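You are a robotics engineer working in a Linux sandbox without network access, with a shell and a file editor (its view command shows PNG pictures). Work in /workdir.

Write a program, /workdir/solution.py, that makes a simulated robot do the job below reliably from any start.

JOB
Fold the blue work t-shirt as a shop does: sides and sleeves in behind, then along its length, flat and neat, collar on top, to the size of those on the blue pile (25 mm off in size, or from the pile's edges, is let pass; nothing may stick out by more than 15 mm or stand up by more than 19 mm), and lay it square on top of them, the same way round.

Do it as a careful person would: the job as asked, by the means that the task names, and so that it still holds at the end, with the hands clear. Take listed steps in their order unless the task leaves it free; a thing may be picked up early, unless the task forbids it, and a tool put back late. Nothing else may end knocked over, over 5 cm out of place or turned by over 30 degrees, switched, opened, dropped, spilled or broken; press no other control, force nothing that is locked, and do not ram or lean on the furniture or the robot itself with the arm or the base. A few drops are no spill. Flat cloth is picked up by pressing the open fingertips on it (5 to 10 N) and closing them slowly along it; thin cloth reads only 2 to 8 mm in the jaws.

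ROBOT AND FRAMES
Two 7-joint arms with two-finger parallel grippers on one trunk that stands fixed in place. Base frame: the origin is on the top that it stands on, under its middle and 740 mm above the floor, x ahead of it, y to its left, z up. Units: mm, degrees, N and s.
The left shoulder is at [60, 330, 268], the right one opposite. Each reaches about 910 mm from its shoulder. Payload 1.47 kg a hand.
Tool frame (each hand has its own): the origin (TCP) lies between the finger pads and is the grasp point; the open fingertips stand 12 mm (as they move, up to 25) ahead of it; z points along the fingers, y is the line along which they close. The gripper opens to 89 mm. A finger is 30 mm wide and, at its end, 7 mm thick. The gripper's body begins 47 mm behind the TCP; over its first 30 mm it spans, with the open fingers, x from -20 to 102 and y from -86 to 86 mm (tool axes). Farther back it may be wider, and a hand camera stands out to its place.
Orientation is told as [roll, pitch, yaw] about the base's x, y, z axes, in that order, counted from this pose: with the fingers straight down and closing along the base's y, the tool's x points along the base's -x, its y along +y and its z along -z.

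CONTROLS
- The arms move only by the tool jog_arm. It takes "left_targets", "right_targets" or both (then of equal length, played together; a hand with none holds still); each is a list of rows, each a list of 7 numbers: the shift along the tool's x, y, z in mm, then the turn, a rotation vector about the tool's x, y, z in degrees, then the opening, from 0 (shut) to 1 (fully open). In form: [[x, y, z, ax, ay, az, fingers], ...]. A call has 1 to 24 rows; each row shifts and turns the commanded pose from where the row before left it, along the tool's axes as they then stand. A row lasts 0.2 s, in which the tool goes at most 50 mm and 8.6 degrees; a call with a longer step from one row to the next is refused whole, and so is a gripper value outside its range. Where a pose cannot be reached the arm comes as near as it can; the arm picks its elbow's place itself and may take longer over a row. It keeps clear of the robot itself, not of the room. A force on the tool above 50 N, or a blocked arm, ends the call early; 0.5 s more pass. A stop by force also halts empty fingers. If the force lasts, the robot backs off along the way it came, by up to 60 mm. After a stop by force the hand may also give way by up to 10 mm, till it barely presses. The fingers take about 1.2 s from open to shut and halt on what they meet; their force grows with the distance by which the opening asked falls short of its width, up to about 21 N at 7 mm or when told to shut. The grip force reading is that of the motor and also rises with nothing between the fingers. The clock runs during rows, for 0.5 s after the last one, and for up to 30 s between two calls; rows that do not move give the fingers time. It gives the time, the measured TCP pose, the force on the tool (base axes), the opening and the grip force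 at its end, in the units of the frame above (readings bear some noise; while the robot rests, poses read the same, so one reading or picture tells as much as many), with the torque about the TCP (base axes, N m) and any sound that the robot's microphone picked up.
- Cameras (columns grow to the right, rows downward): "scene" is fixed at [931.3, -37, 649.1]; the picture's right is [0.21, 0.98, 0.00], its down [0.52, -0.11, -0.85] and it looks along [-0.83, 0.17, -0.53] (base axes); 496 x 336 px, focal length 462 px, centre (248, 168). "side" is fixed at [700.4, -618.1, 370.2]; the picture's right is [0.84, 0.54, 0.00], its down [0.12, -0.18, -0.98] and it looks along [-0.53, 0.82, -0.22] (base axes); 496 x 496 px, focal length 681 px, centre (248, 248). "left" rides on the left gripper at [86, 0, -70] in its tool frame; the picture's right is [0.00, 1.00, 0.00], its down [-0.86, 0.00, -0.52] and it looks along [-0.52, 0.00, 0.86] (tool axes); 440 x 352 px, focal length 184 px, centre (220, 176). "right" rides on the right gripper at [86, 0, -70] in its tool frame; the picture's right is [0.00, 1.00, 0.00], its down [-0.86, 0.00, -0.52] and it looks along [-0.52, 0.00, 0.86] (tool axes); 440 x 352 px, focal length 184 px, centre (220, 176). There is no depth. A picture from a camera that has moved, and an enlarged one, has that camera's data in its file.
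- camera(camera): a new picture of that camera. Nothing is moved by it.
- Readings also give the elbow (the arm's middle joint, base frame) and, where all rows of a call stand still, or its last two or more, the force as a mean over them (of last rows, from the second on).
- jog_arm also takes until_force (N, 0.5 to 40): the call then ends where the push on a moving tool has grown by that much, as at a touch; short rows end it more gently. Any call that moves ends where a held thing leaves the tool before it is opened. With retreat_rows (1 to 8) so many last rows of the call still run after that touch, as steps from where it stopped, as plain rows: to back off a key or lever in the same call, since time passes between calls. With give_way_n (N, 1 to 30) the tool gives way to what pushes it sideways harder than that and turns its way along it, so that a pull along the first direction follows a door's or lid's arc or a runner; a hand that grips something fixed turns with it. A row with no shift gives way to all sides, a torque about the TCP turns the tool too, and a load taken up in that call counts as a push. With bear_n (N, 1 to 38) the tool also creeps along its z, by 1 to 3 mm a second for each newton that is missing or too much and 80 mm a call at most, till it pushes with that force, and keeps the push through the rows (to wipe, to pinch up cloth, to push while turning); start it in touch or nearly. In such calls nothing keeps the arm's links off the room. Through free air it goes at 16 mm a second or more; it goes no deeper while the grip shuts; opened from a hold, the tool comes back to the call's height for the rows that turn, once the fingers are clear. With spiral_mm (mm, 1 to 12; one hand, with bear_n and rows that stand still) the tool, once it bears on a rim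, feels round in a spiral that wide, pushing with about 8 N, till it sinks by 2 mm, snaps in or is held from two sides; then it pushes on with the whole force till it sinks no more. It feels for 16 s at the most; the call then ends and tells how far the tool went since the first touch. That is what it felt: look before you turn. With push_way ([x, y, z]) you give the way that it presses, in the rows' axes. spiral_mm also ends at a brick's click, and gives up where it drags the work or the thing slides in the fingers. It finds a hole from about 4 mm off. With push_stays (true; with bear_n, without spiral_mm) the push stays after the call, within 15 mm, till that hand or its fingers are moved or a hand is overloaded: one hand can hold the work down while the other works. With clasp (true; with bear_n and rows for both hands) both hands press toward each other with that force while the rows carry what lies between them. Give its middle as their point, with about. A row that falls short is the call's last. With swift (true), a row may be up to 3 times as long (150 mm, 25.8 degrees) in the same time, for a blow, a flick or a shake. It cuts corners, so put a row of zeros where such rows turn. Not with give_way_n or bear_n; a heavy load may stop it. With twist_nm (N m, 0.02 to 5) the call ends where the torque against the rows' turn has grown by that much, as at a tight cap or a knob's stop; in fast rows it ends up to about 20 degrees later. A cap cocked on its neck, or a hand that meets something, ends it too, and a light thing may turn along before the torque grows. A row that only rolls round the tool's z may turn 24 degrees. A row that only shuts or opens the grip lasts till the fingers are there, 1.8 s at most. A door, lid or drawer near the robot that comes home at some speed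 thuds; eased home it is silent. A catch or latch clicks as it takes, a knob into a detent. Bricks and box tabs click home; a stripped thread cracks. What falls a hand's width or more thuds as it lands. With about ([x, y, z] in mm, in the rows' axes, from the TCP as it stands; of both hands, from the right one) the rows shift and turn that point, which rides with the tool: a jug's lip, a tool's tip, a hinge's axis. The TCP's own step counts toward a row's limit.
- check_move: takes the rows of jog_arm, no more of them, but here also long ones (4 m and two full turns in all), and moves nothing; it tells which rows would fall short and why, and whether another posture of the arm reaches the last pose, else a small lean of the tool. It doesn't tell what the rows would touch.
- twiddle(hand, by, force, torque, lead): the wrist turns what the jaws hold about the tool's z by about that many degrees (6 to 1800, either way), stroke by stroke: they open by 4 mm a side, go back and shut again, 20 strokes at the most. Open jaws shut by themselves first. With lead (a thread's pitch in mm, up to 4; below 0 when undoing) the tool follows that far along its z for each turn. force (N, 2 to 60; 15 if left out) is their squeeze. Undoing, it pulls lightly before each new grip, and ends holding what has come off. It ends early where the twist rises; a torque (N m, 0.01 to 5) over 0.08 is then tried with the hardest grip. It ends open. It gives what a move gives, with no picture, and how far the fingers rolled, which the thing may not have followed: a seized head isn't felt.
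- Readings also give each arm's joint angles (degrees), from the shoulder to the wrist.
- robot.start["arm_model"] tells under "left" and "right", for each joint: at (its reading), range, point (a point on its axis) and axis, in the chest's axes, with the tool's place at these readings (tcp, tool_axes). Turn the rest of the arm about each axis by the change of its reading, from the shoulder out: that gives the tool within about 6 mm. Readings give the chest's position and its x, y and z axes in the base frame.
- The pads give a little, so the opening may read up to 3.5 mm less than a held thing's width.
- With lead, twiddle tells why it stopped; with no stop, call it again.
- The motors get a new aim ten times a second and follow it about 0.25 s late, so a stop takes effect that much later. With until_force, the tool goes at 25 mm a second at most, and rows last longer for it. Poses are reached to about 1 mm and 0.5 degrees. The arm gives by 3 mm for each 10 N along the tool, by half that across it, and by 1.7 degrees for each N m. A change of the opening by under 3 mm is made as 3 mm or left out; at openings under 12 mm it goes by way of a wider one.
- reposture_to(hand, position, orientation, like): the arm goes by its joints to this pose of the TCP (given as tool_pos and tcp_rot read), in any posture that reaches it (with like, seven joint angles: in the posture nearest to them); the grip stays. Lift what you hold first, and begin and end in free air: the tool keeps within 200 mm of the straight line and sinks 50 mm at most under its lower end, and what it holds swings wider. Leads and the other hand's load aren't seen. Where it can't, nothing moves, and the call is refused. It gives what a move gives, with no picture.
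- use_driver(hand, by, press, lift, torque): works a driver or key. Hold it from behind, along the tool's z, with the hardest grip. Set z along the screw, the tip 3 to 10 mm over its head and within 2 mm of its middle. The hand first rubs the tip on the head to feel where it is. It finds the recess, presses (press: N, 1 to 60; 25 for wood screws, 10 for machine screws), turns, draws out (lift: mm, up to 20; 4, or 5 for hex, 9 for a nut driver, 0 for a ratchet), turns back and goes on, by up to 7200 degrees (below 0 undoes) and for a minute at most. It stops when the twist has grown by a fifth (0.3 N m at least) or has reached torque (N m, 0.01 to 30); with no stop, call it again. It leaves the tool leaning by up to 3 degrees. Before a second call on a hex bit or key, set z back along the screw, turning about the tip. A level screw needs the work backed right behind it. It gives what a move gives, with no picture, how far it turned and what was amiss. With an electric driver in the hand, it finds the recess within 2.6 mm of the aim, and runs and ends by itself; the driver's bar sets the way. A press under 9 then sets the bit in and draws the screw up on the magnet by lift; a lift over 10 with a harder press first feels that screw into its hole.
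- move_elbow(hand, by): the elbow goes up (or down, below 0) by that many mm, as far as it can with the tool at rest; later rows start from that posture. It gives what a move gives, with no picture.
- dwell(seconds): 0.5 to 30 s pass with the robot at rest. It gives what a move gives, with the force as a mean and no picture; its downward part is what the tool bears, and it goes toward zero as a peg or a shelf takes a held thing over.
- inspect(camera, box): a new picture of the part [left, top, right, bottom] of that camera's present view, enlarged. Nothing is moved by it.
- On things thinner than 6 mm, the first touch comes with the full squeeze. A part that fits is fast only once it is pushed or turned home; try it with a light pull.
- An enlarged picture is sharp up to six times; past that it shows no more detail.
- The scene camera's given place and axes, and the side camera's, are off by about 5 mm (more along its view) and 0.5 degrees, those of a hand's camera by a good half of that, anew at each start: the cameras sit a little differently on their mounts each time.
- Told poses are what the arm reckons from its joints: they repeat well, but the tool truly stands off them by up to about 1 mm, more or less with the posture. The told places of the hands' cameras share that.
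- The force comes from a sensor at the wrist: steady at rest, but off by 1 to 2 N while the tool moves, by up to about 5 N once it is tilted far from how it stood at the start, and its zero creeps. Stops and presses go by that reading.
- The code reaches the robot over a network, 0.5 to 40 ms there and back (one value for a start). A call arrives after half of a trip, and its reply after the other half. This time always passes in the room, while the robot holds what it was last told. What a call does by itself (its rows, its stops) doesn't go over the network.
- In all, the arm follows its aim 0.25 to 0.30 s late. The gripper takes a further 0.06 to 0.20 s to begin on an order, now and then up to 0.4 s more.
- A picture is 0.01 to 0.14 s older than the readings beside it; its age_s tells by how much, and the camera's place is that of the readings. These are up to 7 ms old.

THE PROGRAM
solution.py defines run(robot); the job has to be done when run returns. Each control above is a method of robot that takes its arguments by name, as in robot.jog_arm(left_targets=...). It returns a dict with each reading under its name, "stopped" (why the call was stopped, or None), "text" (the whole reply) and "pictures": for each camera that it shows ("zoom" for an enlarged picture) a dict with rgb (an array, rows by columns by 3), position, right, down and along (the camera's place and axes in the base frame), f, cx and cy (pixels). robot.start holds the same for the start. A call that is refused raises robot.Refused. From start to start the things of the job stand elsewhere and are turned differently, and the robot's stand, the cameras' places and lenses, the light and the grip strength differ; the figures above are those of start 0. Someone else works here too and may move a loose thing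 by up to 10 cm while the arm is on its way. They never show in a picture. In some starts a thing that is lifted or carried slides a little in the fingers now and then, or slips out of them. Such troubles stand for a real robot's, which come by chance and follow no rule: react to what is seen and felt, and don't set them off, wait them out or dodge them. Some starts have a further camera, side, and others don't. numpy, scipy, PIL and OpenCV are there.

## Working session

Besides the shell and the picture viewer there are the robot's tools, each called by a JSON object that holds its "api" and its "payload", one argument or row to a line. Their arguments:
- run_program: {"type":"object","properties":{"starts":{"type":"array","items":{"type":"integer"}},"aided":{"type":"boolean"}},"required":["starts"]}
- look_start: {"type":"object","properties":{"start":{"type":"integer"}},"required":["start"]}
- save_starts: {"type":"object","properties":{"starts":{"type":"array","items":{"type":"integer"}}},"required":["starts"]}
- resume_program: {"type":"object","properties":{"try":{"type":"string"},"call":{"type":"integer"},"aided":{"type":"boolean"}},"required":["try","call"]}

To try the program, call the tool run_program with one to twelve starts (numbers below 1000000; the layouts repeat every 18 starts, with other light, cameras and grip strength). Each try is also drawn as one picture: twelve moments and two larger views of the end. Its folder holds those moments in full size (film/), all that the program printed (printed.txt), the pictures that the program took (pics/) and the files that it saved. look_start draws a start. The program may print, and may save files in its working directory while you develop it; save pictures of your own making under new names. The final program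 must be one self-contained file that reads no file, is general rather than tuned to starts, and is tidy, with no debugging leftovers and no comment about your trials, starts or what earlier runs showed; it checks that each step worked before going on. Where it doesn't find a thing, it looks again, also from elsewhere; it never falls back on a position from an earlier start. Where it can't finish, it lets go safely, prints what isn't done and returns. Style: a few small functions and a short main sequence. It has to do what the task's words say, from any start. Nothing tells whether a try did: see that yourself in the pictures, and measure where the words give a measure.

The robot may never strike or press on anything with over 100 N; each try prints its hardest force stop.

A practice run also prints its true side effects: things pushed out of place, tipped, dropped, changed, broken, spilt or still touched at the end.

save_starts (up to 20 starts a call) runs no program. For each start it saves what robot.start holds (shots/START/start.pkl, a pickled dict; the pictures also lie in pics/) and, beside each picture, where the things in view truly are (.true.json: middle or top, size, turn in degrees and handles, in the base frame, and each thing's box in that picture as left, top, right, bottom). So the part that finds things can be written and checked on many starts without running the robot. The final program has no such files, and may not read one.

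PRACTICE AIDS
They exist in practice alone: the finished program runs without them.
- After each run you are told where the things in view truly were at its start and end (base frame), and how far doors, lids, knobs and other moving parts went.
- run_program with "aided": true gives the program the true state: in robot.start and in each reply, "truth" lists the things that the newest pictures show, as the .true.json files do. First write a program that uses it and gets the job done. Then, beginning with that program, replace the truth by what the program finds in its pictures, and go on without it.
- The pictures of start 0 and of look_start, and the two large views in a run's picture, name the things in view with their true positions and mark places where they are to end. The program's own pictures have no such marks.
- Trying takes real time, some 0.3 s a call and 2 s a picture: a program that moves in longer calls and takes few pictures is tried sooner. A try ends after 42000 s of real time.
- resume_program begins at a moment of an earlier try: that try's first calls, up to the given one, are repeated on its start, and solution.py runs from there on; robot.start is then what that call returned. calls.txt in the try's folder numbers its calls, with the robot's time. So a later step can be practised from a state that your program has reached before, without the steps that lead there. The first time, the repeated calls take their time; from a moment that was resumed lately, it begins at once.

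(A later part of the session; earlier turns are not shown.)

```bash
                                (15 + twist * V['twist'], 58 + twist * V['extra']), np.degrees(np.arcsin(oblique * sin)), kink))
    return stations


def shortfall(pile, tilt):
    """By how much the right hand falls short at the beginning and at the end of the drape."""
    stations = drape(pile, 150, tilt)
    return overreach('right', stations[0]['right']), overreach('right', stations[-1]['right'])


def nudge_pile(arms, shirt, pile):
    """Pushes the pile a little toward the right arm."""
    first, last = shortfall(pile, V['tilt'])
    along = np.clip(1.2 * (first - last), -110, 110)
    travel = min(pile.budget, max(first, last) + 5) * (1 + (along / 200) ** 2)
    pile.budget = 0
    start, end = pile.at(along, -pile.width / 2 - 45), pile.at(along, -pile.width / 2 - 15 + travel)
    way = pile.way - 90
    leans = [facing(way, lean * unit(heading(start - BASE['left']))) for lean in range(0, 40, 2)]
    axes = next((axes for axes in leans if overreach('left', tips_at(start, 8, axes)) < -5), leans[-1])
    arms.reposture('left', tips_at(start, 130, axes))
    arms.move(step=30, left=[tips_at(start, 8, axes, 0.15)])
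    arms.move(step=10, left=[tips_at(end, 8, axes)])
    arms.move(left=[tips_at(end + 20 * unit(way), 20, axes), tips_at(end + 20 * unit(way), 140, axes)])


def lay_on_pile(arms, shirt, pile):
    """Lifts the strip across its middle, so that both halves hang down, and drapes it onto the pile."""
    shirt.align([-1, 1], -420, 0)
    fold = shirt.end(1, np.arange(-100, 100, 4)).max() - pile.length - V['longer']
    lanes = fold + np.linspace(-30, 30, 7)
    wall, front = np.median(shirt.side(1, lanes)), np.median(shirt.side(-1, lanes))
    span = pile.width - V['narrower'] - V['near'] - V['far']
    across = (wall + front + span + V['far'] - V['near']) / 2
    right, way = shirt.at(fold, across), shirt.way - 90
    spots = {'right': (right, facing(way, 12 * unit(way))), 'left': (right + span * unit(way), facing(way, -20 * unit(way)))}
    approach(arms, spots, shirt, pile, {'left': 25, 'right': 22})
    if not any(pinch(arms, spots, opening, 8, 5.5) for opening in (0.6, 0.7)):
        raise Trouble('not all layers were caught')

    right = right + (right @ unit(way + 180) + 220) * unit(way)
    way += 2
    carry(arms, [astride(right, 9, way, span + 2, (-20, 12))])
    leans = 15, 58
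    right = right + 4 * unit(way)
    for hand, lean in (('right', leans[1]), ('left', leans[0])):
        arms.set_fingers([hand], 0.26)
        arms.move(**{hand: [astride(right, 3 + 15 * unit(lean)[1], way, span - 2, leans)[hand]]})
        arms.set_fingers([hand], 0)

    span += V['hang'] - 2
    tilt = next((tilt for tilt in range(20) if shortfall(pile, tilt)[0] < 0), 20)
    first, *rest = drape(pile, span, tilt)
    carry(arms, [astride(right + (20, 0), 130, way + 8, span, leans), astride(right + (70, 0), 270, way + 28, span, leans),
                 astride((400, -130), 400, -10, span, leans)])
    carry(arms, [astride((520, -20), 405, 0, span, leans), first])
    carry(arms, rest, V['step'])
    arms.set_fingers(HANDS, 0.3)
    back, aside = unit(pile.way + 180), unit(pile.way + 90)
    arms.move(**{hand: [(arms.pose(hand)[0] + [*(25 * back + 6 * aside), 12], None, None),
                        (arms.pose(hand)[0] + [*(35 * back + 30 * aside), 90], None, None)] for hand in HANDS})
    arms.move(right=[tips_at((400, -300), 220, facing(0, (40, 0)))])


# ---------------------------------------------------------------- the job

def next_step(shirt, pile):
    """What is to be done next, going by how the shirt lies."""
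    if shirt.origin is None:
        return spread
    lanes = np.linspace(-420, 40, 24)
    if shirt.side(1, lanes).max() > 190:
        return fold_wall_side
    if shirt.side(-1, lanes).min() < -190:
        return fold_front_side
    if pile.budget and max(shortfall(pile, V['tilt'])) > 0:
        return nudge_pile
    return lay_on_pile


def check_result(arms, pile):
    colours = arms.look('left', pile.at(130, 0), 500, PILE_TOP + 12)
    mask = largest(is_blue(colours) & pile.covers(PLACES, 120))
    along, across = pile.local(PLACES[mask])
    over = [along.max() - pile.length / 2, -along.min() - pile.length / 2, across.max() - pile.width / 2, -across.min() - pile.width / 2]
    print('over', np.round(over), find_print(colours, mask))


def let_go(arms):
    holding = [hand for hand in HANDS if arms.holds(hand)]
    if holding:
        arms.move(**{hand: [tips_at(np.clip(arms.tips(hand)[:2], (-100, -200), (900, 100)), 60, arms.pose(hand)[1])] for hand in holding})
    release(arms)


def run(robot):
    arms, pile, troubles = Arms(robot), None, 0
    for _ in range(9):
        try:
            pile = find_pile(arms, pile)
            shirt = find_shirt(arms, pile)
            step = next_step(shirt, pile)
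            step(arms, shirt, pile)
            if step is lay_on_pile:
                return check_result(arms, pile)
        except Trouble as trouble:
            print(trouble)
            troubles += 1
            let_go(arms)
            if troubles > 1:
                break
    print('Not done')
E
cat > src/wrap.py <<'E'


# ---------------------------------------------------------------- development logging
import time as _time, pickle as _pickle
def UV(p): return (BENCH.T@np.array([*p[:3]] if len(p)>2 else [*p,0],float))
def _work(rep):
    w=[x for x in rep.get('truth') or [] if 'work' in x['name']]
    return w[0] if w else None
_A=Arms
class Arms(_A):
    tag=''
    def __init__(s,robot):
        super().__init__(robot); s.t0=_time.time(); s.n=0; s.real=type(robot).__name__!='Fake'
        s.opening={h:(0. if s.state[h+'_gripper_width']<11 else min(1,s.state[h+'_gripper_width']/88.9)) for h in HANDS}
        globals()['_arms']=s
    def log(s,*a):
        if s.real:
            with open('log.txt','a') as f: print(*a,file=f)
        elif s.robot.verbose: print('   #',*a) if not str(a[0])[:1].isdigit() and 'pic' not in str(a[0]) else None
    def call(s,control,**kw):
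        try: r=super().call(control,**kw)
        except s.robot.Refused as e:
            s.log('REFUSED',control,str(e)[:300]); raise
        s.n+=1
        if control in('camera','inspect'):
            w=_work(r); f=[x for x in r.get('truth') or [] if 'folded' in x['name']]
            s.log('   pic',s.n,kw['camera'],*( [[UV(c).round().astype(int).tolist() for c in w['own_corners']+[w['neck']]],'top',w['top_z']] if w else []),*[f"pile{UV(x['centre']).round().astype(int).tolist()}/{x['yaw']-45:.0f}" for x in f])
        else:
            l=s.state
            s.log(f"{s.n} {s.tag} t{l['time']} r{_time.time()-s.t0:.0f}",*[f"|{h[0]} {s.tips(h).round().astype(int).tolist()} F{UV(l[h+'_wrist_force']).round(1).tolist()} w{l[h+'_gripper_width']} q{np.round(l[h+'_joint angles']).astype(int).tolist()}" for h in HANDS], r.get('stopped') or '', r.get('text','')[r.get('text','').find('short')-80:][:200].replace('\n',' ') if 'short' in r.get('text','') else '')
        return r
def _tagged(name):
    f=globals()[name]
    def g(arms,*a,**k):
        arms.tag=name
        if not arms.real: arms.robot.tag=name; arms.robot.before(name,*a)
        try: r=f(arms,*a,**k)
        except Trouble as t: arms.log('TROUBLE',name,t); raise
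        if not arms.real: arms.robot.after(name,*a)
        if name=='find_pile':
            arms.log('PILE',r.origin.round(1),round(r.way-90,1),round(r.width),round(r.length),'short',np.round(shortfall(r,0)),'back',np.linalg.norm(setback(r)).round())
            if not a or a[0] is None: _vary(arms,r)
        if name=='find_shirt' and r.origin is not None:
            try: L=np.array([-440,-350,-250,-170,-80,0,80]); arms.log('SHIRT',r.origin.round(),round(r.way,1),'wall',r.side(1,L).round(),'front',r.side(-1,L).round(),'ends',r.end(1,[-125,-80,0,80,125]).round(),r.end(-1,[-80,0,80]).round())
            except Trouble as t: arms.log('SHIRT',r.origin,r.way,t)
        return r
    globals()[name]=g
for _n in 'find_pile find_shirt spread fold_wall_side fold_front_side nudge_pile lay_on_pile let_go'.split(): _tagged(_n)
_carry=carry
def carry(arms,stations,step=48):
    _carry(arms,stations,step)
    if arms.real and arms.tag in SNAP:
        for c in ('scene','side'):
            if c in arms.robot.start['pictures']: arms.call('camera',camera=c)
_drape=drape
def drape(pile,span,tilt):
    if span!=150: _arms.log('DRAPE span',round(span),'tilt',tilt,'short',np.round(shortfall(pile,tilt)))
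    return _drape(pile,span,tilt)
_check=check_result
def check_result(arms,pile):
    arms.tag='check'
    if not arms.real: arms.robot.tag='check'
    r=_check(arms,pile)
    if arms.real:
        _pickle.dump((pile.origin,pile.way-90,pile.width,pile.length),open('pile.pkl','wb'))
        arms.call('inspect',camera='left',box=[100,10,340,202])
        for place,yaw,down in ((pile.at(120,300),pile.way-90-15,20),(pile.at(330,-20),pile.way+180,20)):
            axes=facing(yaw,(31+55)*unit(yaw))
            try: arms.reposture('left',(np.array([*place,215])-axes@CAMERA,axes)); arms.call('inspect',camera='left',box=[70,40,370,280])
            except Exception as e: arms.log('view',e)
    return r
_LAY={0:(699,-64,0),1:(771,-83,9),2:(785,-115,2),3:(797,-101,2),4:(713,-97,3),5:(784,-33,-9),6:(794,-86,18),7:(785,-112,-6),8:(783,-107,-1),9:(801,-135,5),10:(776,-104,-9),11:(769,-88,-6),13:(794,-46,-2),14:(776,-94,2),15:(776,-54,1),16:(690,-65,16),17:(769,-37,0)}
def _vary(arms,pile):
    d={k:np.linalg.norm([*(pile.origin-p[:2]),3*(pile.way-90-p[2])]) for k,p in _LAY.items()}; k=min(d,key=d.get)
    if d[k]>12: k=12
    V.update(VAR.get(k,{})); pile.budget=V['nudge']; arms.log('LAYOUT',k,V)
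SNAP=['lay_on_pile']; VAR={}
E
./mk.sh src/main.py src/wrap.py
cat > fake2.py <<'E'
"""fake robot with drawn pictures"""
from fake import *
from v import PILES,cv2
import fake
def U(d): return np.array([np.cos(np.radians(d)),np.sin(np.radians(d))])
def put(poly,o,w): return np.array([o+a*U(w)+b*U(w+90) for a,b in poly])
HEAP=[(0,0),(45,88),(110,95),(105,130),(150,140),(175,185),(400,75),(545,10),(535,-20),(300,-105),(155,-125),(118,-112),(140,-75)]
def shirt(l,r):
    def half(h): return [(-485,232),(-105,232),(-100,300),(20,350),(145,138),(170,90),(187,80),(165,30)] if h is None else [(-485,h),(145,h+8),(170,90),(187,80),(165,30)]
    return half(l)+[(a,-b) for a,b in half(r)[::-1]]
PILE=[(-175,137),(125,137),(150,110),(175,75),(160,0),(175,-75),(150,-110),(125,-137),(-175,-137)]
TEXT=[(-8,-80),(8,-80),(8,80),(-8,80)]
class Fake(fake.Fake):
    def __init__(s,n,verbose=True,pile=None):
        super().__init__(n,verbose); u,v,r=pile or PILES.get(n,(780,-40,0)); s.pile=[np.array([u,v],float),r+90]
        t=[x for x in s.start['truth'] if 'work' in x['name']][0]
        ref=np.array([[306,-102],[327,81],[339,0],[133,-120],[102,93],[444,310]],float); cur=np.array([c[:2] for c in t['own_corners']]+[t['neck'][:2],t['corners'][0][:2]])
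        A=ref-ref.mean(0); Bm=cur-cur.mean(0); th=np.arctan2((A[:,0]*Bm[:,1]-A[:,1]*Bm[:,0]).sum(),(A*Bm).sum()); M=np.array([[np.cos(th),-np.sin(th)],[np.sin(th),np.cos(th)]])
        s.cloth=put(HEAP,UV(M@([146,-130]-ref.mean(0))+cur.mean(0)),np.degrees(th)+10.5); s.text=None; s.rel=None
    def jog_arm(s,**kw):
        if s.g['right']==0 and kw.get('right_targets') and kw['right_targets'][0][6]>0:
            s.rel={h:UV((lambda p,R:p+25*R[:,2])(*s.k[h].fk(s.q[h])[:2])) for h in s.k}
        return super().jog_arm(**kw)
    def before(s,name,*a): pass
    def after(s,name,*a):
        if name=='spread': s.w=8; s.o=s.rel['right']+468*U(8)-225*U(98); s.l=s.r=None
        elif name=='fold_wall_side': s.w=15; s.l=128; s.o=s.rel['right']+465*U(15)-126*U(105)
        elif name=='fold_front_side': s.r=-(s.rel['right']-s.o)@U(105)+2
        elif name=='nudge_pile': s.pile[0]=s.pile[0]-[35,0]; return
        else: return
        s.cloth=put(shirt(s.l,s.r),s.o,s.w); s.text=put(TEXT,s.o,s.w)
    def camera(s,camera):
        from lib import project,W
        r=super().camera(camera); p=r['pictures'][camera]
        if camera in s.k:
            U_,V_=np.meshgrid(np.arange(440)+.5,np.arange(352)+.5)
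            from lib import backproject
            im=np.full((352,440,3),150,np.uint8)
            for poly,z,col in ((s.cloth,5,(70,110,170)),(s.text,5,(230,230,230)),(put(PILE,*s.pile),36,(70,110,170))):
                if poly is None: continue
                m=np.zeros((1000,1600),np.uint8); cv2.fillPoly(m,[np.int32(poly+[400,500])],1)
                P=UV(backproject(p,np.dstack([U_,V_]),z)); k=cv2.remap(m,np.float32(P[...,0]+400),np.float32(P[...,1]+500),cv2.INTER_NEAREST)>0
                im[k&((P[...,1]>-362))]=col
            p['rgb']=im
        return r
if __name__=='__main__':
    for n in map(int,sys.argv[2:]):
        G={}; exec(open('/workdir/solution.py').read(),G)
        f=Fake(n,int(sys.argv[1])); print('start',n)
        try: G['run'](f)
        except Exception as e:
            import traceback; traceback.print_exc()
        print(round(f.t),f.worst)
E
python3 fake2.py 1 2 0 2>&1 | cut -c1-260
```

```text
663 ../solution.py
start 2
   # PILE [ 784.7 -116. ] 2.0 275 351 short [48.  1.] back 15.0
   # LAYOUT 2 {'rise': 0, 'tip': 6, 'tension': 24, 'narrower': 16, 'near': 58, 'far': 46, 'extra': 12, 'kink': 10, 'twist': 0, 'tilt': 4, 'longer': -2, 'bias': 4, 'top': 332, 'step': 48, 'nudge': 40, 'hang': 5}
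 14  22.0 spread     l[242, -137, 225] q[50, -19, 0, 135, 1, 74, 20] r[173, -267, 32] q[31, 4, 15, 151, -3, 25, -52] !arms 24 Lbody-Rf2
 18  34.8 spread     l[420, 95, 36] q[-22, -23, 3, 175, 13, 44, 0] r[-83, -67, 37] q[66, -23, 46, 170, 40, 38, 30] !back -5 up !lim 3 r J4
 20  36.6 spread     l[450, 86, 130] q[-24, -35, 3, 163, 9, 67, 3] r[-58, -76, 131] q[64, -42, 33, 163, 30, 64, 28] !back -2 elb !pole -9 r f2
 21  38.8 find_pile  l[760, 96, 396] q[-48, -5, 0, 101, 31, 78, -83] r[-58, -76, 131] q[64, -42, 33, 163, 30, 64, 28] !back -2 elb !pole -9 r f2
   # PILE [ 784.6 -116. ] 2.2 275 351 short [47.  2.] back 15.0
 23  41.0 find_shirt l[550, 116, 336] q[-55, -47, 0, 143, 31, 82, -89] r[-58, -76, 131] q[64, -42, 33, 163, 30, 64, 28] !back -2 elb !pole -9 r f2
   # SHIRT [ 408. -224.] 8.1 wall [231. 232. 230. 231. 307. 334. 250.] front [ -68.  -81.  -95. -107. -120. -131. -143.] ends [152. 185. 166. 185. 151.] [-377. -485. -485.]
 31  49.1 fold_wall_side l[518, -82, 32] q[-24, 5, 26, 151, -5, 25, 60] r[-65, -165, 31] q[81, -29, 0, 180, 8, 40, 21] !lim 1 r J4
 32  52.7 fold_wall_side l[518, -82, 32] q[-24, 5, 26, 151, -5, 25, 60] r[-65, -165, 31] q[81, -29, 0, 180, 8, 40, 21] !lim 1 r J4
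 33  56.4 fold_wall_side l[482, 95, 28] q[-21, -20, -9, 178, 46, 25, -13] r[-92, -58, 28] q[73, -4, 42, 158, -5, 45, 66] !back -21 up !pole -15 r cam !lim 2 r J4
 34  57.1 fold_wall_side l[482, 95, 28] q[-21, -20, -9, 178, 46, 25, -13] r[-92, -58, 28] q[73, -4, 42, 158, -5, 45, 66] !pole -15 r cam !lim 3 l J4
 35  58.2 fold_wall_side l[483, 108, 121] q[-39, -47, -3, 175, 24, 55, 5] r[-91, -45, 121] q[77, -21, 38, 151, 7, 66, 55] !pole -7 r cam !lim 3 l J4
 36  60.4 find_pile  l[760, 96, 396] q[-48, -5, 0, 101, 31, 78, -83] r[-91, -45, 121] q[77, -21, 38, 151, 7, 66, 55] !pole -7 r cam
   # PILE [ 784.6 -116. ] 2.2 275 351 short [47.  2.] back 15.0
 38  62.6 find_shirt l[550, 116, 336] q[-55, -47, 0, 143, 31, 82, -89] r[-91, -45, 121] q[77, -21, 38, 151, 7, 66, 55] !pole -7 r cam
   # SHIRT [388. -68.] 15.9 wall [135. 133. 134. 133. 134. 134. 133.] front [-172. -198. -227. -230. -275. -298. -245.] ends [152. 184. 166. 182. 151.] [-486. -483. -484.]
 42  67.0 fold_front_side l[550, 116, 336] q[-55, -47, 0, 143, 31, 82, -89] r[-22, -313, 145] q[38, -53, 0, 170, -4, 73, -21] !back -26 up
 43  69.2 fold_front_side l[549, -153, 145] q[-18, 1, 25, 131, 0, 49, 67] r[-22, -313, 145] q[38, -53, 0, 170, -4, 73, -21] !back -26 up
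 46  70.7 fold_front_side l[549, -153, 32] q[-16, 16, 22, 135, -12, 30, 76] r[-22, -313, 32] q[36, -29, 0, 180, -6, 38, -19] !back -20 up !lim 1 r J4
 47  74.3 fold_front_side l[549, -153, 32] q[-16, 16, 22, 135, -12, 30, 76] r[-22, -313, 32] q[36, -29, 0, 180, -6, 38, -19] !lim 1 r J4
 48  78.2 fold_front_side l[551, -161, 28] q[-15, 30, 27, 114, -22, 61, 86] r[-19, -321, 28] q[40, -12, -19, 168, 5, 46, -42] !back -19 up !pole -22 r f2 !lim 3 r J4
   # PILE [ 784.6 -116. ] 2.2 275 351 short [47.  2.] back 15.0
   # SHIRT [388. -68.] 15.9 wall [135. 133. 134. 133. 134. 134. 133.] front [-127. -130. -132. -134. -136. -139. -140.] ends [152. 184. 166. 182. 151.] [-486. -483. -484.]
   # PILE [ 749.6 -116.5] 2.2 275 351 short [ 16. -32.] back 15.0
   # SHIRT [388. -68.] 15.9 wall [135. 133. 134. 133. 134. 134. 133.] front [-127. -130. -132. -134. -136. -139. -140.] ends [152. 184. 166. 182. 151.] [-486. -483. -484.]
 67 102.1 lay_on_pile l[550, 116, 336] q[-55, -47, 0, 143, 31, 82, -89] r[211, -39, 144] q[59, 9, 22, 121, -18, 56, 121] !arms 4 Lup2-Rf2
 71 105.8 lay_on_pile l[255, -202, 31] q[23, 21, 23, 127, -3, 54, 18] r[211, -39, 31] q[61, 22, 18, 124, -28, 42, 131] !arms 34 Lsho-Rf2
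   # TROUBLE lay_on_pile not all layers were caught
not all layers were caught
 77 118.0 let_go     l[258, -213, 176] q[20, 7, 25, 117, 3, 77, 15] r[209, -32, 179] q[59, 6, 23, 118, -15, 62, 120] !arms 26 Lup2-Rf2
   # PILE [ 749.6 -116.5] 2.2 275 351 short [ 16. -32.] back 15.0
 80 122.4 find_shirt l[550, 116, 336] q[-55, -47, 0, 143, 31, 82, -89] r[209, -32, 179] q[59, 6, 23, 118, -15, 62, 120] !arms -22 Lup2-Rf2
   # SHIRT [388. -68.] 15.9 wall [135. 133. 134. 133. 134. 134. 133.] front [-127. -130. -132. -134. -136. -139. -140.] ends [152. 184. 166. 182. 151.] [-486. -483. -484.]
 84 126.8 lay_on_pile l[550, 116, 336] q[-55, -47, 0, 143, 31, 82, -89] r[211, -39, 144] q[59, 9, 22, 121, -18, 56, 121] !arms 4 Lup2-Rf2
 88 130.5 lay_on_pile l[255, -202, 31] q[23, 21, 23, 127, -3, 54, 18] r[211, -39, 31] q[61, 22, 18, 124, -28, 42, 131] !arms 34 Lsho-Rf2
   # TROUBLE lay_on_pile not all layers were caught
not all layers were caught
 94 142.7 let_go     l[258, -213, 176] q[20, 7, 25, 117, 3, 77, 15] r[209, -32, 179] q[59, 6, 23, 118, -15, 62, 120] !arms 26 Lup2-Rf2
Not done
143 {'wall': (74, 'up', 'spread'), 'back': (-26, 'up', 'fold_front_side'), 'arms': (-22, 'Lup2-Rf2', 'find_shirt'), 'self': (28, 'l wri-col', 'fold_wall_side'), 'pole': (-22, 'r f2', 'fold_front_side'), 'lim': (1, 'r J4', 'fold_front_side'), 'short': (0, 'left
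start 0
   # PILE [699. -65.] 0.0 274 350 short [  4. -84.] back 60.0
   # LAYOUT 0 {'rise': 0, 'tip': 6, 'tension': 24, 'narrower': 16, 'near': 58, 'far': 46, 'extra': 12, 'kink': 10, 'twist': 0, 'tilt': 4, 'longer': -2, 'bias': 4, 'top': 332, 'step': 48, 'nudge': 40, 'hang': 5}
 13  19.9 spread     l[200, -150, 225] q[45, -15, 10, 131, 5, 73, 23] r[13, -357, 165] q[24, -52, -1, 168, -1, 64, -69] !back -9 up
 14  21.6 spread     l[200, -150, 225] q[45, -15, 10, 131, 5, 73, 23] r[53, -296, 32] q[32, -17, 10, 174, 8, 23, -58] !back -2 up
 18  34.4 spread     l[379, 87, 34] q[-16, -22, -1, 175, 18, 50, -1] r[-123, -75, 36] q[63, -25, 50, 169, 46, 48, 26] !back -15 up !lim 3 r J4
 20  36.2 spread     l[415, 78, 126] q[-19, -33, -2, 163, 12, 72, 3] r[-93, -84, 129] q[61, -42, 36, 162, 34, 73, 25] !back -4 elb !pole -15 r f2
 21  38.4 find_pile  l[760, 96, 396] q[-48, -5, 0, 101, 31, 78, -83] r[-93, -84, 129] q[61, -42, 36, 162, 34, 73, 25] !back -4 elb !pole -15 r f2
   # PILE [699. -65.] 0.0 274 350 short [  4. -84.] back 60.0
 23  40.6 find_shirt l[550, 116, 336] q[-55, -47, 0, 143, 31, 82, -89] r[-93, -84, 129] q[61, -42, 36, 162, 34, 73, 25] !back -4 elb !pole -15 r f2
   # SHIRT [ 364. -234.] 7.8 wall [228. 230. 230. 230. 308. 332. 248.] front [ -61.  -73.  -87.  -98. -110. -121. -132.] ends [153. 187. 165. 186. 152.] [-319. -485. -486.]
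 31  48.7 fold_wall_side l[478, -92, 32] q[-19, 2, 28, 154, -2, 24, 64] r[-105, -172, 30] q[82, -29, 0, 180, 14, 48, 18] !lim 1 r J4
 32  52.3 fold_wall_side l[478, -92, 32] q[-19, 2, 28, 154, -2, 24, 64] r[-105, -172, 30] q[82, -29, 0, 180, 14, 48, 18] !lim 1 r J4
 33  56.0 fold_wall_side l[443, 87, 28] q[-80, -64, 73, 181, 89, 78, -27] r[-132, -67, 28] q[77, -3, 41, 157, 6, 50, 60] !back -21 up !self -39 l wri-sho !pole -14 r cam !lim 0 l J4
 34  56.7 fold_wall_side l[443, 87, 28] q[-80, -64, 73, 181, 89, 78, -27] r[-132, -67, 28] q[77, -3, 41, 157, 6, 50, 60] !self -39 l wri-sho !pole -14 r cam !lim 0 l J4
 35  57.8 fold_wall_side l[444, 100, 121] q[-85, -81, 45, 176, 60, 99, -22] r[-126, -53, 119] q[79, -19, 38, 150, 12, 71, 52] !self -27 l wri-sho !pole -6 r cam !lim 0 l J4
 36  60.0 find_pile  l[760, 96, 396] q[-48, -5, 0, 101, 31, 78, -83] r[-126, -53, 119] q[79, -19, 38, 150, 12, 71, 52] !pole 1 r cam
   # PILE [699. -65.] 0.0 274 350 short [  4. -84.] back 60.0
 38  62.2 find_shirt l[550, 116, 336] q[-55, -47, 0, 143, 31, 82, -89] r[-126, -53, 119] q[79, -19, 38, 150, 12, 71, 52] !pole 1 r cam
   # SHIRT [345. -78.] 15.7 wall [133. 134. 133. 133. 134. 134. 135.] front [-164. -188. -217. -231. -265. -287. -246.] ends [151. 185. 165. 183. 152.] [-486. -483. -484.]
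 42  66.6 fold_front_side l[550, 116, 336] q[-55, -47, 0, 143, 31, 82, -89] r[-62, -320, 143] q[39, -52, 0, 170, -7, 81, -20] !back -24 up
 43  68.8 fold_front_side l[505, -161, 145] q[-13, -3, 25, 135, 2, 48, 71] r[-62, -320, 143] q[39, -52, 0, 170, -7, 81, -20] !back -24 up
 46  70.3 fold_front_side l[505, -161, 32] q[-12, 13, 23, 139, -11, 29, 80] r[-62, -320, 30] q[36, -28, 0, 180, -11, 47, -15] !back -18 up !lim 1 r J4
 47  73.9 fold_front_side l[505, -161, 32] q[-12, 13, 23, 139, -11, 29, 80] r[-62, -320, 30] q[36, -28, 0, 180, -11, 47, -15] !lim 1 r J4
 48  77.8 fold_front_side l[507, -169, 28] q[-11, 28, 28, 118, -20, 59, 90] r[-60, -328, 27] q[38, -12, -18, 169, -3, 52, -37] !back -17 up !pole -25 r f2 !lim 3 r J4
   # PILE [699. -65.] 0.0 274 350 short [  4. -84.] back 60.0
   # SHIRT [345. -78.] 15.7 wall [133. 134. 133. 133. 134. 134. 135.] front [-126. -128. -132. -132. -135. -138. -139.] ends [151. 185. 165. 183. 152.] [-486. -483. -484.]
 57  88.4 lay_on_pile l[550, 116, 336] q[-55, -47, 0, 143, 31, 82, -89] r[169, -48, 144] q[60, 1, 22, 130, -14, 55, 121] !arms 34 Lup2-Rf2
   # TROUBLE lay_on_pile not all layers were caught
not all layers were caught
   # PILE [699. -65.] 0.0 274 350 short [  4. -84.] back 60.0
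 70 108.7 find_shirt l[550, 116, 336] q[-55, -47, 0, 143, 31, 82, -89] r[166, -41, 179] q[60, -1, 23, 127, -12, 60, 120] !arms 7 Lup2-Rf2
   # SHIRT [345. -78.] 15.7 wall [133. 134. 133. 133. 134. 134. 135.] front [-126. -128. -132. -132. -135. -138. -139.] ends [151. 185. 165. 183. 152.] [-486. -483. -484.]
 74 113.1 lay_on_pile l[550, 116, 336] q[-55, -47, 0, 143, 31, 82, -89] r[169, -48, 144] q[60, 1, 22, 130, -14, 55, 121] !arms 34 Lup2-Rf2
   # TROUBLE lay_on_pile not all layers were caught
not all layers were caught
Not done
129 {'wall': (47, 'elb', 'fold_front_side'), 'back': (-24, 'up', 'fold_front_side'), 'self': (-39, 'l wri-sho', 'fold_wall_side'), 'pole': (-25, 'r f2', 'fold_front_side'), 'lim': (0, 'l J4', 'fold_wall_side'), 'short': (-2, 'left', 'fold_wall_side'), 'arms': 
```

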